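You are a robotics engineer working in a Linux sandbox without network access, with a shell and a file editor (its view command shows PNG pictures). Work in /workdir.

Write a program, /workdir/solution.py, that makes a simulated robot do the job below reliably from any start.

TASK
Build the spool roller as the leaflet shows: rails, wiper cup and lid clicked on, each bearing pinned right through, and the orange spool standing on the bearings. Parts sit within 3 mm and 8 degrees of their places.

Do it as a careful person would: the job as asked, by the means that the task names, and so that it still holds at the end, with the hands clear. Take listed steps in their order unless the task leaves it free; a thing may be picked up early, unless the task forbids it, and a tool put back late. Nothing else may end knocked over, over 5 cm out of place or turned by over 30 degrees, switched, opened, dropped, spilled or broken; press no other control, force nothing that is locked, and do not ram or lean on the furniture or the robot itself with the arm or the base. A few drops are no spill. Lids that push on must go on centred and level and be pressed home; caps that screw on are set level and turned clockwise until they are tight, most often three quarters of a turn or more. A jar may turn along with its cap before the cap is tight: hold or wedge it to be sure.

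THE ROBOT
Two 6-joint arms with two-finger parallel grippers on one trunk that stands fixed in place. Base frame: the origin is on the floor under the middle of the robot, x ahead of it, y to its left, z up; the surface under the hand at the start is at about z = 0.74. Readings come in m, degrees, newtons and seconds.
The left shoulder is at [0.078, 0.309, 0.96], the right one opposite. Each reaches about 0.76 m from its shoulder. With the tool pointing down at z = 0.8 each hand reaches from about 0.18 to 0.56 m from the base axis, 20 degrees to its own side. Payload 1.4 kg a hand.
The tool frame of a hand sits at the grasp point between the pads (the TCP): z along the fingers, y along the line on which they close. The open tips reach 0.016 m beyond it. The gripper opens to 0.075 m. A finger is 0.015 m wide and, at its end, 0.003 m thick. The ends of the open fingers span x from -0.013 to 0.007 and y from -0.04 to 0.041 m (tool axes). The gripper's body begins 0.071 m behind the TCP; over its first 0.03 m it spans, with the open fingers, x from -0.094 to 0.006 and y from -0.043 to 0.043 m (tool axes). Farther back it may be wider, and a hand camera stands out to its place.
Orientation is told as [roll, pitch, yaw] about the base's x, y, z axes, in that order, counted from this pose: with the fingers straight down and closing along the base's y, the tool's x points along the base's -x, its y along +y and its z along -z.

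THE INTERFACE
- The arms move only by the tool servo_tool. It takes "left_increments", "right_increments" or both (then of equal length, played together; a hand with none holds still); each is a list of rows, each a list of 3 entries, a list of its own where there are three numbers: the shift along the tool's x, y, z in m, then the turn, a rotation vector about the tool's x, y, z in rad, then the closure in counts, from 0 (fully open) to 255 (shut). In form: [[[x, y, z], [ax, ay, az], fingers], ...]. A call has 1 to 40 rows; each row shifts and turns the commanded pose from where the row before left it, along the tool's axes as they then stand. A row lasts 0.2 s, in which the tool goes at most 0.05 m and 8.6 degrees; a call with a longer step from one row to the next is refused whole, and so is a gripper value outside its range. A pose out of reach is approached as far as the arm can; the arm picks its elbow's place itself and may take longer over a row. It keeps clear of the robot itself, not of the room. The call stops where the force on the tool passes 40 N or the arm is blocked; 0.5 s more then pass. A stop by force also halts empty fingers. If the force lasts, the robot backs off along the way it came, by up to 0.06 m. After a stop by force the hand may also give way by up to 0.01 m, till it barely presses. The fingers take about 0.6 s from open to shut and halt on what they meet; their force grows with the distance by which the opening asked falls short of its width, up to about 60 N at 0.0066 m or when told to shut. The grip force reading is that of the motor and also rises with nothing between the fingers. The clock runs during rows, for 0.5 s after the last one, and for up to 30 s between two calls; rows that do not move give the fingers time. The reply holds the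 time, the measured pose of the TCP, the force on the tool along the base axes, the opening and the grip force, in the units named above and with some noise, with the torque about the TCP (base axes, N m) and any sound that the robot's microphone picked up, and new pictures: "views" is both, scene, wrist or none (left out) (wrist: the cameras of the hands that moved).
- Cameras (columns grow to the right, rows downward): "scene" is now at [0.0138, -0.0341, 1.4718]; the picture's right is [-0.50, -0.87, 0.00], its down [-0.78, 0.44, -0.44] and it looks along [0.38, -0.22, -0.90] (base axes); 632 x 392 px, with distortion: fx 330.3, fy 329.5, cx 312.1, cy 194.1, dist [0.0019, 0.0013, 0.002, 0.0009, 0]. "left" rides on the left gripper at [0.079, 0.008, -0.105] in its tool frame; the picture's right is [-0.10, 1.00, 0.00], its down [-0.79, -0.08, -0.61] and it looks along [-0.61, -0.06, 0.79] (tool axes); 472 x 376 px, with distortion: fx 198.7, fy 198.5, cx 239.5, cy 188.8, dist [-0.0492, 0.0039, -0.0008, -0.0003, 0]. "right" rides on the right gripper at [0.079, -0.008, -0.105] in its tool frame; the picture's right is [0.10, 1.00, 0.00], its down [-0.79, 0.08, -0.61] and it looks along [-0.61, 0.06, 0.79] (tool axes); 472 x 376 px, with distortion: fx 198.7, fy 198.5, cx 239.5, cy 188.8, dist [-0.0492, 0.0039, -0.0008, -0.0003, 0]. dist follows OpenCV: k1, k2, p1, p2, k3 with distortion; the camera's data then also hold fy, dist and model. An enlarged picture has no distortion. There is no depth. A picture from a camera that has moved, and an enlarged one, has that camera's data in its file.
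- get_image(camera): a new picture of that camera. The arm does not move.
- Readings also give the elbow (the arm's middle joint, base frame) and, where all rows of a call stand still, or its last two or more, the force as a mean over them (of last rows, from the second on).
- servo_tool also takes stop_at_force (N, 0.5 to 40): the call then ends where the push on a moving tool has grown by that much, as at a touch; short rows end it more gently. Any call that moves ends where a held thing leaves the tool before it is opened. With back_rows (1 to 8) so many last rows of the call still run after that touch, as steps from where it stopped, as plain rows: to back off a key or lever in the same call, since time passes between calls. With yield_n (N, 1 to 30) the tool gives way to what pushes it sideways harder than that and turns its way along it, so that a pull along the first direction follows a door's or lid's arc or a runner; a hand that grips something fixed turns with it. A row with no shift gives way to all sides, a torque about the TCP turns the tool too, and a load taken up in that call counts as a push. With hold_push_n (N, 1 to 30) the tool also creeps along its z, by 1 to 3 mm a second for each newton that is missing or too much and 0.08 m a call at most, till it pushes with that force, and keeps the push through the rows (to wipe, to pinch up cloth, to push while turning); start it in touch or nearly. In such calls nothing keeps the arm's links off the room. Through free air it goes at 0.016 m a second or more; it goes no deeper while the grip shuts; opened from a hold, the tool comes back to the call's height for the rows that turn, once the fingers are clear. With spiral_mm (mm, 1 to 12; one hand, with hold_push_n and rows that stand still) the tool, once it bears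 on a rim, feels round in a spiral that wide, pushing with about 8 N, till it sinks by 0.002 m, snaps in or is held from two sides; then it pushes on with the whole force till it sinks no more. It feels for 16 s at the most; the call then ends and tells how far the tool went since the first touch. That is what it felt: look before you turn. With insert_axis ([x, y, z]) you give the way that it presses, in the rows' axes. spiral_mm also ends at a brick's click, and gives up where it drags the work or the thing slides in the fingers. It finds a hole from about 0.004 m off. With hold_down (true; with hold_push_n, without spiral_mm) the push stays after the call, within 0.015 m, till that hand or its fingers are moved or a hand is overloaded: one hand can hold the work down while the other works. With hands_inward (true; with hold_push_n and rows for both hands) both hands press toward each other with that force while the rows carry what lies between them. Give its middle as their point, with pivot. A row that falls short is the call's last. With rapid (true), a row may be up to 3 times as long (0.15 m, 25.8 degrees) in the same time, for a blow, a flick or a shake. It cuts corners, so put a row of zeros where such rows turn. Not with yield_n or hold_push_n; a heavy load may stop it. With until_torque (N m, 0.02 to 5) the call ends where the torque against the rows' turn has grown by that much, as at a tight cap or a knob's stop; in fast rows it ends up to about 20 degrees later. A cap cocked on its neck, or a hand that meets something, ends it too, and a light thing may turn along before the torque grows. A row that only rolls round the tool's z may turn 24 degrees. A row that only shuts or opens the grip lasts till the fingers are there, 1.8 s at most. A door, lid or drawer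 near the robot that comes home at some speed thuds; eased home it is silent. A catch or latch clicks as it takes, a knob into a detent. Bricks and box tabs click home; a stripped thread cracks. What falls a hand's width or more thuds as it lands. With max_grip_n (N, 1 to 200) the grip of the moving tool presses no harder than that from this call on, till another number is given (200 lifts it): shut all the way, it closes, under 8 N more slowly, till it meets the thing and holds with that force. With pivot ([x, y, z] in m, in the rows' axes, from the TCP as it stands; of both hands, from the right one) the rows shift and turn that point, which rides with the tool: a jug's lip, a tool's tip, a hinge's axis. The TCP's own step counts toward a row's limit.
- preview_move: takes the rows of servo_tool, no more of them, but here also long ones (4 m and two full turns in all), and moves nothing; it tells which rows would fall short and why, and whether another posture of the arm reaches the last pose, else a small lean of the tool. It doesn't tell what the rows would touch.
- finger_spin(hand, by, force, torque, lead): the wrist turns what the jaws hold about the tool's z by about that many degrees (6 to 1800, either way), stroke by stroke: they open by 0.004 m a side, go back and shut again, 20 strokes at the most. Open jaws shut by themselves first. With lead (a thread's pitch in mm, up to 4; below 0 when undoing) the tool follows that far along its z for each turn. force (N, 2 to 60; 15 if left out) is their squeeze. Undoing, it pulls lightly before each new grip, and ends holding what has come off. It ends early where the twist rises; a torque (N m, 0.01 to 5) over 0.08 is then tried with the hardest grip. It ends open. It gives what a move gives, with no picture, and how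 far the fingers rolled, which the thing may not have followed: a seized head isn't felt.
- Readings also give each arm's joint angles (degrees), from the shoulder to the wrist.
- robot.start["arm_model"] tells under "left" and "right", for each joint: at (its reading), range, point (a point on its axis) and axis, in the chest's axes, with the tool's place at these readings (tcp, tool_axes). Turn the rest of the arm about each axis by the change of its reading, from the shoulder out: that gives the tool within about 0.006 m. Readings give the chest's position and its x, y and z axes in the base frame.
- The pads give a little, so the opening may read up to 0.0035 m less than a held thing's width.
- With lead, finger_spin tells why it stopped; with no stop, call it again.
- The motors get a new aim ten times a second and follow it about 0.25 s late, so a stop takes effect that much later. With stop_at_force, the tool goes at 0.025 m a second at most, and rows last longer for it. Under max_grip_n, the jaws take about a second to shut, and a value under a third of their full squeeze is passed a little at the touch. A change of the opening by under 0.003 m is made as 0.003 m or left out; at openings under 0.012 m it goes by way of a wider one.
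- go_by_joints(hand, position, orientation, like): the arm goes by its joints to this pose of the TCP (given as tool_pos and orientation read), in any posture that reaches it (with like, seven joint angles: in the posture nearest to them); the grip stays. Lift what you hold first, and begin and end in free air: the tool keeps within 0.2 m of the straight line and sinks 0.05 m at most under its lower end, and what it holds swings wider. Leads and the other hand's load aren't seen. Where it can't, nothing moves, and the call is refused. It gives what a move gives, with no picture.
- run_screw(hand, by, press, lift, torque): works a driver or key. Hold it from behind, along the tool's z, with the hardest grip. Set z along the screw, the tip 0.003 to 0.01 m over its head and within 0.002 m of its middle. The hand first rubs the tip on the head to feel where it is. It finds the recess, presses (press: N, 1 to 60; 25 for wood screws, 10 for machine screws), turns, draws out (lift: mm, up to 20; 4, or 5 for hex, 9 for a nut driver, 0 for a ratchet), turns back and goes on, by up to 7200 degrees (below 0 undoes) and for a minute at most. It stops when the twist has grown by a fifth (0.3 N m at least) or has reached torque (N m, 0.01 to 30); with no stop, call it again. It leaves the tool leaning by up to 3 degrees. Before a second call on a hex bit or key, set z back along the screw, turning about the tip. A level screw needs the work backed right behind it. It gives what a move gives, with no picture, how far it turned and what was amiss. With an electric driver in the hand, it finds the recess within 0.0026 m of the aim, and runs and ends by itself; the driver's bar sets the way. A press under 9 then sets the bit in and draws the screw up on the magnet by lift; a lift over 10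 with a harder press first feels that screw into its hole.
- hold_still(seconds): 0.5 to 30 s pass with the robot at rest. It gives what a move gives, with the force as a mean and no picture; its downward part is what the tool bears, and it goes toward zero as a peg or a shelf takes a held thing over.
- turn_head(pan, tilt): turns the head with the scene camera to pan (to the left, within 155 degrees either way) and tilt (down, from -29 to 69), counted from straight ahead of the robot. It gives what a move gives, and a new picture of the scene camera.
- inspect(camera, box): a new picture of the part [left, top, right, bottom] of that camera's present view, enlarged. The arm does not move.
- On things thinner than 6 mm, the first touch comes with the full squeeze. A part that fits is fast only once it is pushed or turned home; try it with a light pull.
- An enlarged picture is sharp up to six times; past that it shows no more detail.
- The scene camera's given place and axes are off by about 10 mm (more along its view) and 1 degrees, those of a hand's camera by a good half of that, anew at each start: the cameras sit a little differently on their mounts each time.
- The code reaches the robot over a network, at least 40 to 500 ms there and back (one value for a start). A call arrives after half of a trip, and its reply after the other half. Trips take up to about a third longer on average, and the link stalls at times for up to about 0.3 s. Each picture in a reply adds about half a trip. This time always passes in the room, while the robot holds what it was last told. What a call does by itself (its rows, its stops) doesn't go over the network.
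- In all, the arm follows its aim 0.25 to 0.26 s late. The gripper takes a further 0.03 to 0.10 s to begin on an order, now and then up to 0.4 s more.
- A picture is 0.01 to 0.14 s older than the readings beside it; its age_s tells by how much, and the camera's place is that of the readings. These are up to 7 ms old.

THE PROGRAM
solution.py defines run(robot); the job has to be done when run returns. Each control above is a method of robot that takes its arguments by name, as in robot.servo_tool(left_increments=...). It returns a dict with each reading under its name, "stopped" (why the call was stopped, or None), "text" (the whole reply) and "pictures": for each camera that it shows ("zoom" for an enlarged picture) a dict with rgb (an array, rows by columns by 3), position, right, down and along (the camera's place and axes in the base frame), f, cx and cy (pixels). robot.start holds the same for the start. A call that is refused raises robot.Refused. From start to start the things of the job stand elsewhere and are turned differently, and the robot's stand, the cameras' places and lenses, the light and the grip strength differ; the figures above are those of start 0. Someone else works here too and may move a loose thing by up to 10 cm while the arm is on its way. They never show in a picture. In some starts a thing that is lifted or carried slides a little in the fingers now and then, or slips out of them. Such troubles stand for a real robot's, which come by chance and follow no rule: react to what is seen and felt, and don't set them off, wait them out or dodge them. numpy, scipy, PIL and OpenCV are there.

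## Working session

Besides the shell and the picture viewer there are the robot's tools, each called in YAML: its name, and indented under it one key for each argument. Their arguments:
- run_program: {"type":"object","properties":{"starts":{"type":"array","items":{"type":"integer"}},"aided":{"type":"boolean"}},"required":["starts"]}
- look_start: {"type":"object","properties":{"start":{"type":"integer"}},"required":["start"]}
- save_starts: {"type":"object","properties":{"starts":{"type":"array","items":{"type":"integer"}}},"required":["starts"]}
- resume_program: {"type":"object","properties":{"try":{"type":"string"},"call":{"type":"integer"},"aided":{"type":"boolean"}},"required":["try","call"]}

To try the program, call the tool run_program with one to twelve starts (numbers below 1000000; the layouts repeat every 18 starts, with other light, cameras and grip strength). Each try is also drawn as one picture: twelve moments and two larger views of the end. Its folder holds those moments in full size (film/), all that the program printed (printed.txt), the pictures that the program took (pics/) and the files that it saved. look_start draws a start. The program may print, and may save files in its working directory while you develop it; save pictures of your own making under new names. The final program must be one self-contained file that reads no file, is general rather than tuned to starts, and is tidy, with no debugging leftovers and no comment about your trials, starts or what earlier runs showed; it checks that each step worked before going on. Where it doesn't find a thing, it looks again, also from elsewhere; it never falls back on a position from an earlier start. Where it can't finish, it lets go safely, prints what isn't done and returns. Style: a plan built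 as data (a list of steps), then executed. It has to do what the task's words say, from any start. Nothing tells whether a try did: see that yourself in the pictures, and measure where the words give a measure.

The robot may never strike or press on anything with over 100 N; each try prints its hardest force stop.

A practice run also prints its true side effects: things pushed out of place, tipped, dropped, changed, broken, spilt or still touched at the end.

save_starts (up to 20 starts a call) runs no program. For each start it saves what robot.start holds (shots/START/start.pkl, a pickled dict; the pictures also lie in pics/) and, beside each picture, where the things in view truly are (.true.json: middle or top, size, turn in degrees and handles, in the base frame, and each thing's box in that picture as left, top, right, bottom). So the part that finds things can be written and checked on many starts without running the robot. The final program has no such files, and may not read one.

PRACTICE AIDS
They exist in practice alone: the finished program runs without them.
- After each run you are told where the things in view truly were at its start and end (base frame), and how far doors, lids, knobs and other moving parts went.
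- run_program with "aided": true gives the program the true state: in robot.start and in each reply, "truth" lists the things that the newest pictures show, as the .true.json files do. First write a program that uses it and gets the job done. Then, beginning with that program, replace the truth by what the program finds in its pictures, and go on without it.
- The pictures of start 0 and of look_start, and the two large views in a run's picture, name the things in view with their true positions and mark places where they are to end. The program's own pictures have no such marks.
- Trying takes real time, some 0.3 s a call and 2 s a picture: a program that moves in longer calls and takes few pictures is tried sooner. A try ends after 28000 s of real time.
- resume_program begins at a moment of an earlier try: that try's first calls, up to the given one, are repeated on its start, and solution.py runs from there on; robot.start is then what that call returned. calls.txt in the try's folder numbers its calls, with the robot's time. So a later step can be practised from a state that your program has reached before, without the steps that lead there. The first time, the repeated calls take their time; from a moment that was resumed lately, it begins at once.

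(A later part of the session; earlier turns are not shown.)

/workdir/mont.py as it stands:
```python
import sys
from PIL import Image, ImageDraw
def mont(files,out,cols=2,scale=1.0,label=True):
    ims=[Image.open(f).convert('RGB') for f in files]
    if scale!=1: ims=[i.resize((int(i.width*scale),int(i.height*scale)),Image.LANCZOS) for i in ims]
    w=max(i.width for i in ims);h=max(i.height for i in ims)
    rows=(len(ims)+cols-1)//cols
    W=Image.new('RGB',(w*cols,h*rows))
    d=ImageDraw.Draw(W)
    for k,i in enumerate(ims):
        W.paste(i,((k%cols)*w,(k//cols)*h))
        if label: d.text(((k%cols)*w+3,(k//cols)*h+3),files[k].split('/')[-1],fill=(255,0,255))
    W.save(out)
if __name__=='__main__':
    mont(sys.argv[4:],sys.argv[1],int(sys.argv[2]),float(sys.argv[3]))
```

```bash
cd /workdir && sed -n 1,330p src/p7_job.py
```

```text
# ---------------------------------------------------------------- the job

WIDE, CLOSE = 1.3, 2.4      # enlargements of the hand cameras' pictures
SEEN = 0.42                 # the least share of the edges that have to be found of the work or of a held part
RECOGNISED = 0.58           # the same for a single part that may well not be there
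ATTEMPTS = 8


class Bench:
    """What is known of the things on the bench."""

    def __init__(self):
        self.origin = self.bounds = self.base = None
        self.fixtures, self.holders, self.loose = [], [], []
        self.built = {}         # for each filled seat, its part's pose in the base plate's frame
        self.pending = None     # the filled seat whose part is not yet known to be home
        self.mirages = []       # points where a hand came for a part and did not find it

    def seated(self, seat):
        return seat.kind.shape, self.base @ self.built[seat]

    def assembly(self, but=None):
        if self.base is None:
            return []
        return [(BASE.shape, self.base), *(self.seated(seat) for seat in self.built if seat is not but)]

    def bodies(self, but=None, holders=True):
        loose = [part.body for part in self.loose if part is not but]
        return self.assembly(but) + loose + self.fixtures + self.holders * holders

    def where(self, seat):
        return apply(self.base, seat.pose[:3, 3])

    def way_in(self, seat):
        return self.base[:3, :3] @ seat.way_in

    def offset(self, seat):
        """The mm by which a part is off its seat, in the base plate's frame."""
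        return (self.built[seat] - seat.pose)[:3, 3] / MM

    def stands_out(self, seat):
        return max(0.0, -self.offset(seat) @ seat.way_in)

    def set_offset(self, seat, offset):
        self.built[seat] = pose(self.built[seat][:3, :3], seat.pose[:3, 3] + offset * MM)

    def take_off(self, seat):
        self.pending = None
        return Part(seat.kind, self.base @ self.built.pop(seat))

    def refit_base(self, view, others, point, millimetres, degrees):
        """Follows the base plate, which is free to slide on the mat."""
        others = others + ([self.seated(self.pending)] if self.pending else [])
        found = fit(view, self.assembly(self.pending), others, pose(p=point),
                    spread((millimetres, millimetres, 0.01), (0.01, 0.01, degrees)))
        if found.match > SEEN:
            self.base = found.change @ self.base
        return found.match > SEEN

    def find_base(self, view):
        """Looks for the base plate where it was last seen, and then all round there."""
        last = self.base
        for x, y in sorted(product(range(-105, 106, 35), repeat=2), key=lambda xy: np.hypot(*xy)):
            self.base = shift(x, y) @ last
            if self.refit_base(view, [], self.base[:3, 3], 14, 8):
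                return True
        self.base = last
        return False

    def search(self, view, wanted, hiding, patience):
        """Takes in the wanted parts that the view shows, and strikes them off the list. It passes over
        the points where a part has been sought in vain more often than it has patience for."""
        bounds = self.bounds + [(-0.025, -0.1), (0.03, 0.15)]
        ruled_out = [p for p in self.mirages if sum(np.linalg.norm(p - q) < 14 * MM for q in self.mirages) > patience]
        for find in find_parts(view, wanted, self.bodies(holders=False) + hiding, bounds, ruled_out):
            log("  found", find.part.kind.name, find.part.middle / MM, "%.2f" % find.score, "z", find.part.pose[:3, 2])  #D
            wanted.remove(find.part.kind)
            self.holders += [holder for holder in find.holders
                             if not any(is_near(holder[1], T, 10, 360) for _, T in self.holders)]
            if find.part.kind is BASE:
                self.base = find.part.pose
            else:
                self.loose.append(find.part)


class Job:
    def __init__(self, robot):
        self.robot, self.bench = robot, Bench()
        self.arms = [Arm(robot, side) for side in SIDES]
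        self.carry = None       # the carry whose part is in a hand
        self.fitter = None      # the arm that last left a part on the work

    # ---- getting about

    def other(self, arm):
        return self.arms[arm is self.arms[0]]

    def load(self, arm):
        """What an arm holds, in its tool's frame; a soft part is as narrow as the fingers leave it."""
        carry = self.carry
        if carry is None or carry.arm is not arm:
            return []
        squashed = np.diag([1, np.clip((arm.gap + 1.4) / carry.grip.width, 0.5, 1), 1, 1])
        return [(carry.part.kind.shape, squashed @ carry.grip.hold)]

    def in_the_way(self, arm):
        """What rides in front of a hand's camera."""
        return [arm.hand(), *((shape, arm.pose @ hold) for shape, hold in self.load(arm))]

    def check_grip(self):
        if self.carry and self.carry.arm.gap < 0.45 * self.carry.grip.width:
            lost, self.carry = self.carry, None
            lost.arm.burden = 0
            raise Trouble(f"the {lost.part.kind.name} has left the fingers")

    def travel(self, arm, T):
        for _ in range(2):
            arm.get_in_step()
            bodies = self.bench.bodies() + [self.other(arm).hand(True)]
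            done = arm.follow(way_through_air(arm, T, self.load(arm), bodies))
            self.check_grip()
            if done:
                return
        if not is_near(arm.pose, T, 20, 8):
            raise Trouble("the arm was stopped on its way")

    def park(self, arm):
        T = pose(p=(0.26, 0.45 * SIDES[arm.side], TABLE + 0.22)) @ FINGERS_DOWN
        if not is_near(arm.pose, T, 30, 10):
            self.travel(arm, T)

    def close_in(self, arm, choose, stand_off, measure):
        """Stands off from a chosen pose and measures there, until the choice stays the same."""
        last = None
        for _ in range(4):
            T = choose()[1]
            if T is None:
                raise Trouble("the hand has no room")
            if last is not None and is_near(last, T, 7, 11):
                return T
            self.travel(arm, stand_off(T))
            measure()
            last = T
        raise Trouble("the pictures do not agree")

    def reach_in(self, arm, T, point, tolerance):
        """Brings the open fingers round a part, and draws them back if they meet something."""
        if not (arm.settle(T @ shift(z=-16), point, 1.8, 2) and arm.settle(T, point, tolerance, 4)):
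            arm.move(T @ shift(z=-BACK_OFF))
            raise Trouble("the fingers have met something")

    # ---- looking

    def look(self, arm, point, zoom=WIDE):
        view = arm.look(point, zoom)
        arm.take_bearings(view, self.bench.origin, self.bench.bodies())
        return view

    def head_view(self, pan):
        bench = self.bench
        overview, view = bench_view(self.robot, pan)
        first = not bench.fixtures
        T = locate_on_mat(view, np.zeros(2) if first else bench.origin, 0.04 if first else 0.015)
        if T is None:
            return None
        if first:
            bench.origin = (view.eye - T[:3, 3])[:2]
            T = moved(T, np.r_[bench.origin, 0])
        overview.T = view.T = T
        keep_head(view)  #D
        if first:
            bench.bounds = mat_bounds(view)
            bench.fixtures.append(find_leaflet(overview, bench.bounds))
        return view

    def survey(self):
        """Finds the base plate and the parts that are still to be fitted: with the head's camera, and
        then with the hands' cameras if something is missing."""
        bench, based = self.bench, False
        for arm in self.arms:
            self.park(arm)
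        wanted = [BASE] * (bench.base is None) + [seat.kind for seat in PLAN if seat not in bench.built]
        if self.carry:
            wanted.remove(self.carry.part.kind)
        bench.loose = []
        for pan in (0, 20, -20):
            view = self.head_view(pan)
            if view is not None and (based or bench.base is None or bench.find_base(view)):
                bench.search(view, wanted, [], 0)
                based = bench.base is not None
            if based and not wanted:
                break
        if not based:
            raise Trouble("the base plate is not to be seen")
        for arm in self.arms:
            if not arm.sightings:
                self.calibrate(arm)
        for arm in self.arms:
            for x, y in ((-120, 40), (40, 40), (-90, 170), (60, 170)):
                if wanted:
                    target = apply(bench.base, np.array((x, y * SIDES[arm.side], 0)) * MM)
                    self.travel(arm, vantage(arm, target, 150 + 50 * (SPOOL in wanted), (15, 0, 0), bench.bodies()))
                    bench.search(self.look(arm, target, 1.2), wanted, self.in_the_way(arm), 1)
            self.park(arm)

    def calibrate(self, arm):
        """Learns where the hand's camera sits and how the arm's readings err."""
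        arm.set_fingers(WIDE_OPEN)
        mounted = False
        for height, turned in ((160, (10, 0, 10)), (120, (8, -10, -35)), (110, (25, 10, 45))):
            self.travel(arm, vantage(arm, self.bench.base[:3, 3], height, turned, self.bench.bodies()))
            mounted = mounted or arm.find_fingers()
            if mounted:
                view = self.look(arm, apply(arm.pose, 0.11 * EZ))
                fit(view, self.bench.assembly(), [arm.hand()], self.bench.base, spread((3, 3, 0.01), (0.01, 0.01, 1)))  #D
        self.park(arm)
        if not arm.sightings:
            raise Trouble(f"the {arm.side} hand's camera cannot read the mat")

    def look_at_work(self, arm, point, zoom=WIDE):
        view = self.look(arm, point, zoom)
        if self.load(arm):
            self.check_load(view)
        if not self.bench.refit_base(view, self.in_the_way(arm), point, 3, 2):
            raise Trouble("the work is not where it was")
        return view

    def measure_load(self, view, sunk=6):
        """Measures how far the held part has slid and swung between the pads; tells whether that worked."""
        carry, arm, kind = self.carry, self.carry.arm, self.carry.part.kind
        if kind.mirrors:
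            return True
        down = unit(-arm.pose[2, :3] * (1, 0, 1))
        pads = shift(z=8) @ pose(np.c_[np.cross(EY, down), EY, down])
        frame = arm.pose @ pads
        hand, (_, held) = self.in_the_way(arm)
        turns = (0.4, 3, 1.5 if kind is PIN else 0.4)
        firm, slid = (fit_part(view, kind, held, [hand], frame, spread(slides, turns))
                      for slides in ((1.5, 0.3, 1.5), (6, 0.3, sunk)))
        found = slid if slid.match > firm.match + 0.08 else firm
        if found.match > SEEN:
            slide = untwist(inv(frame) @ found.change @ frame) * (1, 0, 1, 0, 1, kind is PIN)
            carry.grip = replace(carry.grip, hold=pads @ twist(slide) @ inv(pads) @ carry.grip.hold)
        return found.match > SEEN

    def check_load(self, view):
        if not self.measure_load(view):
            raise Trouble(f"the {self.carry.part.kind.name} sits badly in the fingers")

    def find_socket(self):
        """Shows the underside of the held part to the other hand, and notes how its socket is turned."""
        carry, holder, viewer = self.carry, self.carry.arm, self.other(self.carry.arm)
        spot = np.array((max(self.bench.bounds[0, 0] + 0.08, 0.34), 0, TABLE))
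        shown, looking = meeting(holder, viewer, carry.grip.hold, spot, self.bench.bodies())
        viewer.set_fingers(WIDE_OPEN)
        self.travel(holder, shown)
        self.travel(viewer, looking)
        held = holder.pose @ carry.grip.hold
        view = viewer.look(held[:3, 3], 4.5)
        self.park(viewer)
        hand, part = self.in_the_way(holder)
        seen = fit(view, [part], [hand], held, spread((5, 5, 7), (1, 1, 0.01))).change @ held
        socket, poses = socket_shape(), seen @ turn(EZ, range(0, 90, 2))
        tangents = socket.tangents @ np.swapaxes(poses[:, :3, :3], 1, 2)
        support = edge_support(view, apply(poses, socket.points), tangents, 3)
        seen = poses[support.argmax()]
        found = fit(view, [(socket, seen)], [], seen, spread((0.4, 0.4, 0.01), (0.01, 0.01, 4)))
        if found.match < SEEN:
            raise Trouble("the socket is not to be seen")
        R = (inv(held) @ found.change @ seen)[:2, :2]
        key = np.degrees(np.arctan2(R[1, 0] - R[0, 1], R[0, 0] + R[1, 1]))
        log("  key %.1f" % key, "support %.2f" % support.max())  #D
        carry.grip = replace(carry.grip, hold=carry.grip.hold @ turn(EZ, (key + 45) % 90 - 45))

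    def measure_seat(self, arm, seat):
        """The mm by which a picture shows a part off its seat, or None if it does not show it there."""
        bench = self.bench
        middle = apply(bench.seated(seat)[1], seat.kind.centre)
        distance = np.linalg.norm((arm.pose @ arm.mount)[:3, 3] - middle)
        view = self.look_at_work(arm, middle, max(WIDE, distance / (0.135 if seat.kind.size > 0.1 else 0.1)))
        T = bench.seated(seat)[1]
        found = fit_part(view, seat.kind, T, bench.assembly(seat) + [arm.hand()], pose(bench.base[:3, :3], middle),
                         spread((1.5, 4.5 if seat.pinched else 1.5, 1.5), 2))
        offset = (inv(bench.base) @ found.change @ T - seat.pose)[:3, 3] / MM
        log("  seated?", seat.name, "match %.2f" % found.match, offset)  #D
        deeper = max(0, offset @ seat.way_in)
        return offset - seat.way_in * deeper if found.match > RECOGNISED and deeper < max(2, seat.play) else None

    def check_seat(self, arm, seat):
        """Measures a part on its seat from where the hand is, and from elsewhere if it seems amiss."""
        bench, offsets = self.bench, []
        near = np.linalg.norm(arm.pose[:3, 3] - bench.where(seat)) < 0.12
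        for turned in [None] * int(near) + [(15, 0, 0), (20, 0, 50), (20, 0, -40)]:
            if turned:
                self.travel(arm, vantage(arm, bench.where(seat), 110, turned, bench.bodies()))
            offset = self.measure_seat(arm, seat)
            if offset is not None:
                offsets.append(offset)
                if seat.pinched or np.linalg.norm(offset) < seat.play:
                    break
        if not offsets:
            bench.take_off(seat)
            raise Trouble(f"the {seat.kind.name} is not on its seat")
        bench.set_offset(seat, min(offsets, key=np.linalg.norm))

    # ---- taking and leaving

    def plan(self, seat):
        """The next carry towards a seat: straight there if that is easy, or else by way of a stop."""
        bench, arms = self.bench, self.arms
        parts, best = [part for part in bench.loose if part.kind is seat.kind], None
        for stops, leans, too_dear in ((0, [0], 0), (6, [0], 7), (3, [0, seat.kind.rights, -seat.kind.rights], 20)):
            for part in parts if best is None or best.cost > too_dear else []:
                bodies = bench.bodies(part)
                spots = free_spots(arms, part, bench.bounds, bodies)[:stops]
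                best = cheapest_carry([best, plan_carry(arms, part, seat, bench.base, bodies, spots, leans)])
        if best is None:
            raise Trouble(f"no {seat.kind.name} " + ("can be reached" if parts else "is to be seen"))
        log("  plan", best.arm.side, "cost %.1f" % best.cost, best.part.middle / MM, "stop", None if best.stop is None else best.stop[:3, 3] / MM)  #D
        return best

    def pick(self, carry):
        arm, part, g, kind = carry.arm, carry.part, carry.grip, carry.part.kind
        others = self.bench.bodies(part)

        def measure():
            view = self.look(arm, part.middle, WIDE if kind.size > 0.1 else 1.8)
            near = [body for body in others if np.linalg.norm(body[1][:3, 3] - part.middle) < 0.13]
            found = fit_part(view, kind, part.pose, near + [arm.hand()], pose(p=part.middle),
                             spread((3, 3, 0.4), (kind.wobble, kind.wobble, 4)))
```

```bash
cd /workdir && sed -n 331,800p src/p7_job.py
```

```text
            log("  pick look", kind.name, "match %.2f" % found.match, (apply(found.change, part.middle) - part.middle) / MM)  #D
            if found.match < RECOGNISED:
                self.bench.mirages.append(part.middle)
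                raise Trouble(f"the {kind.name} is not where it was")
            part.pose = found.change @ part.pose

        self.park(self.other(arm))
        arm.set_fingers(g.width + 2 * SLACK)
        T = self.close_in(arm, lambda: best_pick(arm, kind, part.pose, g, others, kind.rolls),
                          lambda T: T @ shift(z=-LOOK_BACK), measure)
        self.reach_in(arm, T, T[:3, 3], 1.0)
        hold = moved(g.hold, apply(inv(arm.pose), T[:3, 3]) * (1, 0, 1))
        arm.set_fingers(0, kind.squeeze)
        log("  gripped gap %.1f" % arm.gap, "tilt %.0f" % angle(T[:3, 2], -EZ))  #D
        if not -3 - 5 * (kind.squeeze < 30) < arm.gap - g.width < 1.5:
            self.let_go(arm, max(g.width, arm.gap), part)
            raise Trouble(f"the fingers did not get the {kind.name}")
        self.bench.loose.remove(part)
        self.carry, carry.grip, arm.burden = carry, replace(g, hold=hold), kind.weight
        self.lift()

    def lift(self):
        """Lifts the part that was just taken, and puts it back if it has slid far in the fingers."""
        carry, arm, hold = self.carry, self.carry.arm, self.carry.grip.hold
        arm.move(moved(arm.pose, LIFT * MM * EZ))
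        self.check_grip()
        self.measure_load(arm.look(apply(arm.pose @ hold, carry.part.kind.centre), WIDE), LIFT / 2)
        log("  lifted", carry.part.kind.name, (carry.grip.hold - hold)[:3, 3] / MM)  #D
        if not is_near(carry.grip.hold, hold, 10, 360):
            self.lower_and_let_go()
            raise Trouble(f"the {carry.part.kind.name} has slid in the fingers")

    def let_go(self, arm, width, thing):
        """Opens the fingers round a loose part or a seat's part, and draws the hand back."""
        self.carry, arm.burden = None, 0
        arm.set_fingers(widest_opening(arm.pose, width, self.bench.bodies(thing)), arm.squeeze)
        arm.is_free()
        arm.move(arm.pose @ shift(z=-BACK_OFF), 0.5)

    def lower_and_let_go(self):
        """Lowers the held part straight down until it rests on something, and leaves it there."""
        carry, arm = self.carry, self.carry.arm
        height = apply(arm.pose @ carry.grip.hold, carry.part.kind.shape.skin)[:, 2].min() - TABLE
        for T in moved(arm.pose, -np.outer(np.arange(0, height + 4 * MM, 4 * MM), EZ)):
            if not arm.move(T):
                break
        self.let_go(arm, carry.grip.width, None)

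    def set_down(self):
        """Leaves the held part at its carry's stop, or else at the handiest free spot or where it came from."""
        carry, arm, part, kind = self.carry, self.carry.arm, self.carry.part, self.carry.part.kind
        bodies, stop = self.bench.bodies(), carry.stop
        if stop is None or best_pick(arm, kind, stop, carry.grip, bodies)[1] is None:
            stop = min([part.pose, *stopping_places(kind, free_spots([arm], part, self.bench.bounds, bodies))],
                       key=lambda place: best_pick(arm, kind, place, carry.grip, bodies)[0] + 5 * (place is part.pose))
        middle = apply(stop, kind.centre)
        self.park(self.other(arm))
        T = self.close_in(arm, lambda: best_pick(arm, kind, stop, carry.grip, bodies),
                          lambda T: moved(T, LIFT * MM * EZ), lambda: self.measure_load(self.look(arm, middle)))
        arm.settle(moved(T, 5 * MM * EZ), middle, 2, 2)
        arm.press(T, -(1.2 + kind.weight) * EZ, middle, 3)
        self.check_grip()
        part.pose = moved(T @ carry.grip.hold, arm.miss(T, middle) * (MM, MM, 0))
        log("  set down", kind.name, arm.miss(T, middle))  #D
        self.bench.loose.append(part)
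        self.let_go(arm, carry.grip.width, part)
        if carry.topples:
            self.survey()

    # ---- fitting

    def line_up(self, seat):
        """Brings the held part to the mouth of its seat; gives the tool's pose for the part being home."""
        bench, carry, arm = self.bench, self.carry, self.carry.arm
        T = self.close_in(arm, lambda: best_fitting(arm, seat, bench.base, carry.grip, bench.bodies()),
                          lambda T: moved(T, seat.stand_off(bench.base)),
                          lambda: self.look_at_work(arm, bench.where(seat)))
        place, point = T @ carry.grip.hold, bench.where(seat)
        arm.settle(moved(T, -bench.way_in(seat) * (seat.travel + 4) * MM), point, 1.5, 2)
        self.check_grip()
        view = arm.look(point, 1.5 if seat.kind.size > 0.1 else CLOSE)
        self.check_load(view)
        found = fit(view, bench.assembly(), self.in_the_way(arm), pose(p=point), spread((1, 1, 0.8), (0.2, 0.2, 0.3)))
        if found.match < SEEN:
            raise Trouble("the work is not where it was")
        arm.correct(view, found.change)
        return place @ inv(carry.grip.hold)

    def insert(self, seat, T):
        """Feeds the held part in, and presses it until it snaps if it has to; tells whether it got there."""
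        arm, point, way = self.carry.arm, self.bench.where(seat), self.bench.way_in(seat)
        goal, clicks = 3 if seat.clicks else seat.let_go + 1.2, arm.clicks + 1
        done = arm.feed(T, point, way, seat.travel - seat.lead, goal, seat.slack, 4 * seat.keyed)
        self.check_grip()
        if done and seat.clicks:
            done = arm.click(T, point, way, clicks) or -arm.miss(T, point) @ way < seat.play
        elif done:
            arm.press(arm.pose, 0.6 * way - arm.burden * EZ, point, 2)
        log("  insert", seat.name, done, "left %.1f" % (-arm.miss(T, point) @ way), "clicks", arm.clicks)  #D
        if not done:
            arm.move(moved(T, -way * (seat.travel + 8) * MM), 0.5)
        return done

    def fit_on(self, seat):
        carry, arm, bench = self.carry, self.carry.arm, self.bench
        self.park(self.other(arm))
        if seat.keyed:
            self.find_socket()
        for _ in range(3):
            T = self.line_up(seat)
            if self.insert(seat, T):
                break
        else:
            raise Trouble(f"the {seat.kind.name} does not go in")
        bench.built[seat], bench.pending, self.fitter = inv(bench.base) @ T @ carry.grip.hold, seat, arm
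        if seat.pinched:
            bench.set_offset(seat, seat.way_in * (arm.miss(T, bench.where(seat)) @ bench.way_in(seat)))
        self.let_go(arm, carry.grip.width, seat)

    def pinch(self, seat, attempt):
        """Drives a started pin home between the fingertips, so that nothing pushes the rail over. The hand
        follows the outer finger, and the squeeze is eased before the pin's head meets the rail."""
        bench, home, squeeze = self.bench, RAIL_WIDTH + PIN_HEAD, min(6 + 6 * attempt, 18)

        def choose(arm):
            return best_pinch(arm, seat, bench.base, bench.stands_out(seat), 1.2 * attempt, bench.bodies(seat))

        def measure():
            offset = self.measure_seat(arm, seat)
            if offset is not None:
                bench.set_offset(seat, offset)

        arm = self.fitter = min(self.arms, key=lambda arm: choose(arm)[0] + (arm is not self.fitter))
        log("  pinch with", arm.side, [round(choose(a)[0], 1) for a in self.arms])  #D
        self.park(self.other(arm))
        arm.set_fingers(home + bench.stands_out(seat) + 10, squeeze)
        T = self.close_in(arm, lambda: choose(arm), lambda T: T @ shift(z=-18), measure)
        out = bench.stands_out(seat)
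        if arm.gap < home + out + 7:
            arm.set_fingers(home + out + 10, squeeze)
        self.reach_in(arm, T, bench.where(seat), (2, 2, 0.9))
        lefts = np.linspace(out, 0, int(out / 4) + 2)
        for left, step in zip(lefts, np.diff(lefts, prepend=out)):
            following = -0.6 * step * bench.way_in(seat) - 0.5 * arm.miss(T, bench.where(seat)) * EZ
            arm.set_fingers(home + left - 1, squeeze if left > 2.5 else squeeze / 2, following * MM)
            log("   pinch gap %.1f" % arm.gap, arm.miss(T, bench.where(seat)))  #D
        arm.set_fingers(0, squeeze / 2)
        log("  pinched", seat.name, "gap %.1f" % arm.gap, "clicks", arm.clicks)  #D
        bench.set_offset(seat, -seat.way_in * max(arm.gap - home, 0))
        self.let_go(arm, max(arm.gap, home), seat)

    def press_again(self, seat):
        """Takes hold of a part where it sits on the work, if a hand can, and presses it until it snaps."""
        bench, point, others = self.bench, self.bench.where(seat), self.bench.bodies(seat)
        options = [(*best_fitting(arm, seat, bench.base, g, others), arm, g)
                   for arm in self.arms for g in seat.kind.grips if g.for_fitting]
        _, T, arm, g = min(options, key=lambda option: option[0])
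        log("  press again", seat.name, T is not None)  #D
        if T is None:
            return
        self.park(self.other(arm))
        arm.set_fingers(widest_opening(T, g.width, others))
        T = self.close_in(arm, lambda: best_fitting(arm, seat, bench.base, g, bench.bodies(seat)),
                          lambda T: T @ shift(z=-BACK_OFF), lambda: self.look_at_work(arm, point))
        self.reach_in(arm, T, point, 1.0)
        arm.set_fingers(0, seat.kind.squeeze)
        arm.click(T, point, bench.way_in(seat), arm.clicks + 1)
        self.let_go(arm, g.width, seat)

    def secure(self, seat):
        """Drives the part that was left on a seat further until a picture shows it home, and presses on
        again what was not heard to snap in, or was heard to pop off. Tells whether the seat is done."""
        bench = self.bench
        for attempt in range(4):
            if seat.pinched:
                self.pinch(seat, attempt)
            elif attempt:
                self.press_again(seat)
            self.check_seat(self.fitter, seat)
            if np.linalg.norm(bench.offset(seat)) < seat.play:
                break
            if not (seat.pinched or seat.clicks):
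                bench.loose.append(bench.take_off(seat))
                return False
        else:
            raise Trouble(f"the {seat.kind.name} does not go home")
        bench.set_offset(seat, 0 * EZ)
        clicked = [other for other in bench.built if other.clicks]
        for other in sorted(clicked, key=lambda other: np.linalg.norm(bench.where(other) - bench.where(seat)))[:2]:
            if sum(arm.clicks for arm in self.arms) < seat.clicks:
                self.press_again(other)
        if sum(arm.clicks for arm in self.arms) < seat.clicks:
            print(f"{seat.name}: a part there may not be clicked on")
            log("TROUBLE unclicked", seat.name)  #D
        bench.pending = None
        return True

    # ---- the steps

    def advance(self, seat):
        """Takes the next action towards filling a seat; tells whether it is filled."""
        if seat in self.bench.built:
            return self.secure(seat)
        if self.carry is None:
            self.pick(self.plan(seat))
        elif self.carry.stop is not None or self.carry.mishaps > 1:
            self.set_down()
        else:
            self.fit_on(seat)
        return False

    def do(self, seat):
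        """Carries out one step of the plan, looking about afresh after each mishap."""
        for arm in self.arms:
            arm.clicks = 0
        for attempt in range(ATTEMPTS):
            checkpoint(self, seat.name)  #D
            try:
                if attempt or self.bench.base is None:
                    self.survey()
                if any(self.advance(seat) for _ in range(10)):
                    return True
            except (Trouble, self.robot.Refused) as trouble:
                print(f"{seat.name}: {trouble}")
                log("TROUBLE", seat.name, trouble)  #D
                if self.carry:
                    self.carry.mishaps += 1
        return False

    def finish(self):
        """Leaves nothing in the fingers, and the hands clear of the bench."""
        for way_out in (self.set_down, self.set_down, self.lower_and_let_go):
            with suppress(Trouble, self.robot.Refused):
                if self.carry:
                    way_out()
        for arm in self.arms:
            with suppress(Trouble, self.robot.Refused):
                self.park(arm)


def run(robot):
    robot = Counted(robot)  #D
    job = Job(robot)
    steps = list(PLAN)
    while steps and job.do(steps[0]):
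        steps.pop(0)
    job.finish()
    print("Not done: " + ", ".join(seat.name for seat in steps) if steps else "The spool roller is built.")
    log("END", len(steps), "left; t", DBG["t"], "calls", DBG["calls"], "cpu %.0f" % time.process_time(), "strains", np.percentile(DBG["strains"], (50, 90, 99, 100)))  #D
```

```bash
cd /workdir && grep -n -B30 -A25 "TROUBLE right rail" runs/038_start343/log.txt | cut -c1-220
```

```text
188-   feed left 3.6 [-0.52 -0.12  0.  ] strain 2.0 stalls 1 rot [0.02 0.05 0.06]
189-   feed left 2.6 [-0.36 -0.03  0.  ] strain 2.7 stalls 0 rot [0.02 0.05 0.05]
190-   press 5 [-0.8  -0.59  0.79] [3.5, 2.3, 3.8]
191-   press 8 [-1.3  -0.89 -0.  ] [-3.9, -1.4, 6.7]
192-   press 11 [-1.3  -1.21 -0.29] [3.3, 3.2, 9.8]
193-   press 14 [-1.37 -1.17 -0.6 ] [1.4, 0.4, 11.9]
194-   press 17 [-1.74 -1.82 -1.8 ] [-2.2, 0.0, 16.1]
195-   !! 113.6 None ['heard: snap']
196-   press 20 [-2.57 -1.76 -2.92] [-4.1, -1.5, 18.5]
197-  insert left rail True left 0.6 clicks 1
198-  view 14 right left rail t 117.6 call 58
199-   mat 183 inl 0.95 sd [0.06 0.06 0.06] d [ 0.17  0.65 -0.96]
200-   learn right local [ 0.23 -0.09  0.69  0.08  0.12 -0.04]
201-   fit match 0.90 n 192 surprise 0.0 [ 0.04  0.02 -0.    0.   -0.   -0.03]
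202-   fit match 0.89 n 372 surprise 0.1 [-0.12  0.1   0.15  0.3   0.08 -0.25]
203-   colour 1.00
204-  seated? left rail match 0.89 [-0.14  0.2   0.15]
205-== right rail t 117.6 call 58
206-   route [np.int32(0), np.int32(29), 41] 33
207-  plan right cost 3.6 [ 521.4  -224.37  757.75] stop None
208-   way rise (20, 20) spare 1.5 11
209-  view 15 right right rail t 123.0 call 61
210-   mat 117 inl 0.96 sd [0.08 0.08 0.08] d [0.41 1.89 1.25]
211-   learn right local [ 0.31  0.7  -0.75 -0.1   0.15  0.18]
212-   fit match 0.86 n 326 surprise 0.0 [-0.1  -0.23 -0.03 -0.06 -0.02 -0.23]
213-   colour 1.00
214-  pick look rail match 0.86 [-0.1  -0.23 -0.03]
215-   settle [-0.1   2.97  8.17]
216-   settle [ 0.67 -6.54  0.19]
217-   held up [-1.5   9.99 -9.17]
218:TROUBLE right rail the fingers have met something
219-== right rail t 127.5 call 65
220-   way rise (120, 40) spare 3.3 42
221-   mat 453 inl 0.98 sd [0.12 0.15 0.09] d [-0.03 -0.14  2.55]
222-  head view 16
223-   fit match 0.82 n 927 surprise 0.0 [-0.1   0.12 -0.    0.    0.   -0.16]
224-   fit match 0.28 n 459 surprise 1.4 [ 0.92  2.33 -0.01  0.03  0.03  3.41]
225-     rail [ 527.5  -221.03  757.74] stamp 0.76 match 0.28 expl 0.95
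226-   fit match 0.71 n 389 surprise 0.3 [-0.05 -0.11 -0.    0.02  0.    3.49]
227-     rail [ 525.62 -225.65  750.25] stamp 0.92 match 0.71 expl 0.93
228-   fit match 0.19 n 433 surprise 0.4 [-1.51 -0.33 -0.01  0.01 -0.    0.32]
229-     rail [ 486.47 -210.24  801.99] stamp 0.76 match 0.19 expl 0.50
230-   fit match 0.88 n 843 surprise 3.6 [-4.38 -0.61 -0.03  0.13 -0.   -0.02]
231-     spool [ 492.83 -302.65  815.97] stamp 0.55 match 0.88 expl 0.80
232-   fit match 0.88 n 847 surprise 3.4 [-0.07 -1.14 -0.01  0.13 -0.01  9.97]
233-     spool [ 492.79 -302.64  815.99] stamp 0.52 match 0.88 expl 0.80
234-   fit match 0.76 n 213 surprise 0.1 [-0.58  0.09  0.    0.    0.01 -0.  ]
235-     cup [303.98  60.23 754.  ] stamp 0.75 match 0.76 expl 0.81
236-   fit match 0.45 n 189 surprise 0.6 [-1.54 -0.46 -0.    0.    0.   -2.77]
237-     cup [303.36  60.25 754.75] stamp 0.71 match 0.45 expl 0.24
238-   fit match 0.79 n 88 surprise 0.1 [-0.46 -0.32 -0.    0.01  0.   -0.04]
239-     cup [301.62  59.68 754.  ] stamp 0.59 match 0.79 expl 0.27
240-   fit match 0.70 n 100 surprise 0.0 [-0.41 -0.04 -0.   -0.01  0.01 -0.  ]
241-     lid [304.26  60.23 752.  ] stamp 0.76 match 0.70 expl 0.28
242-   fit match 0.43 n 101 surprise 0.6 [-1.43  0.13 -0.   -0.    0.   -2.92]
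243-     lid [301.    59.5  754.75] stamp 0.70 match 0.43 expl 0.31
```

```bash
cd /workdir && grep -n -B14 -A25 "TROUBLE far left bearing" runs/038_start345/log.txt | cut -c1-260; echo ======; grep -n -B12 -A12 "left the tool" runs/038_start351/log.txt | cut -c1-260
```

```text
271-   route [np.int32(0), np.int32(2), 3] 3
272-  plan right cost 2.7 [429.02  89.1  757.99] stop None
273-   way rise (20, 20) spare 9.8 17
274-  view 20 right far left bearing t 174.0 call 93
275-   mat 161 inl 0.94 sd [0.04 0.06 0.05] d [-0.21 -0.62 -0.85]
276-   learn right local [ 0.36 -0.72  0.98  0.31  0.04 -0.13]
277-   fit match 0.81 n 176 surprise 1.7 [ 0.9  -0.35  0.02  2.69  0.18 -2.71]
278-   colour 0.95
279-  pick look bearing match 0.81 [ 0.9  -0.35  0.02]
280-   settle [-0.56  0.52 -0.29]
281-   settle [-0.6   1.37  4.25]
282-   settle [ 0.05 -0.63 -0.33]
283-  gripped gap 8.6 tilt 20
284-   !! 181.2 stopped in row 3 (right hand): the held thing left the tool; the commanded pose is now the measured one ['stopped in row 3 (right hand): the held thing left the tool; the commanded pose is now the measured one']
285:TROUBLE far left bearing the bearing has left the fingers
286-== far left bearing t 181.2 call 98
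287-   way rise (0, 0) spare 10.0 41
288-   mat 501 inl 0.98 sd [0.1  0.14 0.09] d [ -0.02  -0.1  -12.82]
289-  head view 21
290-   fit match 0.78 n 1314 surprise 0.0 [ 0.04  0.19  0.   -0.   -0.   -0.5 ]
291-   fit match 0.90 n 847 surprise 3.7 [-4.39 -0.61 -0.04  0.14  0.    0.01]
292-     spool [ 540.38 -301.3   815.96] stamp 0.56 match 0.90 expl 0.81
293-   fit match 0.90 n 848 surprise 3.5 [ 0.48 -1.16 -0.02  0.13 -0.01  9.99]
294-     spool [ 540.33 -301.29  815.98] stamp 0.53 match 0.90 expl 0.80
295-   fit match 0.47 n 211 surprise 0.3 [-1.46  0.01 -0.   -0.   -0.01 -0.  ]
296-     cup [421.24   5.54 754.  ] stamp 0.89 match 0.47 expl 0.66
297-   fit match 0.55 n 126 surprise 1.9 [-2.7  -0.21 -0.01 -0.    0.   -5.14]
298-     cup [419.59   5.31 754.74] stamp 0.83 match 0.55 expl 0.28
299-   fit match 0.71 n 96 surprise 0.7 [-2.09  0.01 -0.01 -0.   -0.   -0.25]
300-     cup [417.71   5.5  753.99] stamp 0.73 match 0.71 expl 0.64
301-   fit match 0.89 n 101 surprise 0.1 [-0.84  0.04 -0.    0.   -0.01 -0.  ]
302-     lid [422.22   5.57 752.  ] stamp 0.92 match 0.89 expl 0.90
303-   fit match 0.45 n 101 surprise 0.2 [-0.93 -0.37 -0.   -0.    0.   -1.4 ]
304-     lid [417.02   4.44 754.75] stamp 0.86 match 0.45 expl 0.35
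305-   fit match 0.75 n 125 surprise 0.1 [-0.92  0.03 -0.    0.   -0.01 -0.  ]
306-     lid [419.94   5.52 752.  ] stamp 0.76 match 0.75 expl 0.71
307-   fit match 0.81 n 214 surprise 0.0 [-0.32  0.22  0.    0.01  0.   -0.  ]
308-     cup [335.24  51.72 754.  ] stamp 0.77 match 0.81 expl 0.81
309-   fit match 0.46 n 128 surprise 2.8 [-2.48 -3.24 -0.01  0.   -0.   -2.11]
310-     cup [334.04  48.89 754.74] stamp 0.75 match 0.46 expl 0.29
======
781-  pinch with right [np.float64(0.4), np.float64(0.2)]
782-   way rise (0, 0) spare 1.5 17
783-  view 68 right near right pin t 765.4 call 394
784-   mat 184 inl 0.94 sd [0.05 0.06 0.05] d [0.54 0.24 1.01]
785-   learn right local [-0.39 -0.55 -0.18  0.06  0.01  0.02]
786-   fit match 0.77 n 1265 surprise 0.0 [-0.16 -0.34 -0.    0.   -0.   -0.17]
787-   fit match 0.91 n 75 surprise 0.1 [-0.07 -0.33  0.04 -0.07 -0.    0.51]
788-   colour 1.00
789-  seated? near right pin match 0.91 [-0.02 -5.19  0.05]
790-   settle [ 0.65 -0.56 -0.07]
791-   settle [ 0.46 -1.58 -0.07]
792-   pinch gap 35.9 [-0.07  0.34 -3.27]
793:   !! 771.8 stopped in row 2 (right hand): the held thing left the tool; the commanded pose is now the measured one ['stopped in row 2 (right hand): the held thing left the tool; the commanded pose is now the measured one']
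794-   pinch gap 33.7 [ 0.22  1.01 -1.97]
795-   pinch gap 34.5 [-0.62  1.92 -2.25]
796-  pinched near right pin gap 34.5 clicks 0
797-  view 69 right near right pin t 777.5 call 403
798-   mat 176 inl 0.94 sd [0.06 0.07 0.05] d [-0.53  0.23 -0.45]
799-   learn right local [ 0.17 -0.43  0.25  0.13  0.02  0.  ]
800-   fit match 0.78 n 1322 surprise 0.0 [ 0.05 -0.37  0.    0.   -0.    0.2 ]
801-   fit match 0.82 n 69 surprise 0.0 [-0.13  0.68 -0.09  0.19  0.    0.05]
802-   colour 1.00
803-  seated? near right pin match 0.82 [-0.13 -1.32 -0.11]
804-== wiper cup t 777.5 call 403
805-   route [np.int32(0), np.int32(1), 21] 3
```

```bash
cd /workdir && ls runs/038_start343/ runs/038_start343/v | head -40; sed -n 55,70p runs/038_start343/calls.txt | cut -c1-300
```

```text
runs/038_start343/:
calls.txt
film
film.png
log.txt
pics
printed.txt
solution.py
v

runs/038_start343/v:
001_head.png
002.pkl
002.png
002_fit0.pkl
003.pkl
003.png
003_fit0.pkl
004.pkl
004.png
004_fit0.pkl
005.pkl
005.png
005_fit0.pkl
006.pkl
006.png
006_fit0.pkl
007.pkl
007.png
007_fit0.pkl
008.pkl
008.png
008_fit0.pkl
009.pkl
009.png
009_fit0.pkl
010.pkl
010.png
010_fit0.pkl
011.pkl
55 114.9 s servo_tool
56 116.1 s servo_tool
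57 117.6 s servo_tool
58 117.6 s inspect
59 120.0 s servo_tool
60 123.0 s servo_tool
61 123.0 s inspect
62 124.7 s servo_tool
63 125.5 s servo_tool
64 126.2 s servo_tool
65 127.5 s servo_tool
66 136.9 s servo_tool
67 137.9 s servo_tool
68 138.9 s turn_head
69 139.0 s inspect
70 139.1 s inspect
```

```bash
cd /workdir && python3 mont.py /tmp/m.png 2 0.8 runs/038_start343/v/001_head.png runs/038_start343/v/016_head.png runs/038_start343/v/015.png runs/038_start343/v/017.png; ls runs/038_start343/v | sed -n 50,75p | tr '\n' ' '; sed -n 243,290p runs/038_start343/log.txt | grep -v "fit match" | cut -c1-160
```

```text
016_head.png 017.pkl 017.png 017_fit0.pkl 018.pkl 018.png 018_fit0.pkl 018_fit1.pkl 019.pkl 019.png 019_fit0.pkl 019_fit1.pkl 020.pkl 020.png 020_fit0.pkl 021.pkl 021.png 021_fit0.pkl 021_fit1.pkl 022.pkl 022.png 022_fit0.pkl 022_fit1.pkl 023.pkl 023.png 023_fit0.pkl      lid [301.    59.5  754.75] stamp 0.70 match 0.43 expl 0.31
     lid [302.99  59.95 752.  ] stamp 0.61 match 0.77 expl 0.54
     cup [ 289.7  -135.67  754.  ] stamp 0.82 match 0.45 expl 0.65
     cup [ 289.66 -136.47  754.75] stamp 0.87 match 0.35 expl 0.30
     lid [ 290.02 -135.84  752.  ] stamp 0.84 match 0.86 expl 0.91
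     lid [ 284.79 -132.73  754.74] stamp 0.87 match 0.45 expl 0.35
     lid [ 288.53 -135.05  752.  ] stamp 0.68 match 0.77 expl 0.69
     plug [309.11 -62.96 752.5 ] stamp 0.81 match 0.80 expl 0.60
     plug [313.53 -64.12 749.2 ] stamp 0.71 match 0.41 expl 0.35
     pin [626.84  91.59 747.09] stamp 0.46 match 0.35 expl 0.43
     bearing [610.    84.94 755.  ] stamp 0.48 match 0.27 expl 0.84
     pin [573.1   82.87 759.  ] stamp 0.55 match 0.35 expl 0.51
     bearing [573.74  87.34 757.99] stamp 0.90 match 0.64 expl 0.60
     pin [545.42 157.12 758.99] stamp 0.89 match 0.65 expl 0.59
     bearing [537.63 149.36 758.  ] stamp 0.73 match 0.41 expl 0.85
     pin [526.63  93.77 759.  ] stamp 0.53 match 0.30 expl 0.47
     bearing [510.28  87.49 758.  ] stamp 0.89 match 0.63 expl 0.56
     pin [497.59 157.11 758.99] stamp 0.90 match 0.65 expl 0.61
     bearing [490.58 148.73 758.  ] stamp 0.72 match 0.42 expl 0.84
     pin [444.36  93.99 759.  ] stamp 0.54 match 0.30 expl 0.39
     bearing [446.01  87.66 758.  ] stamp 0.87 match 0.59 expl 0.56
     pin [449.53 157.12 758.99] stamp 0.92 match 0.75 expl 0.64
     bearing [443.03 148.78 758.  ] stamp 0.68 match 0.43 expl 0.84
     pin [401.49 156.98 759.  ] stamp 0.92 match 0.68 expl 0.62
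```

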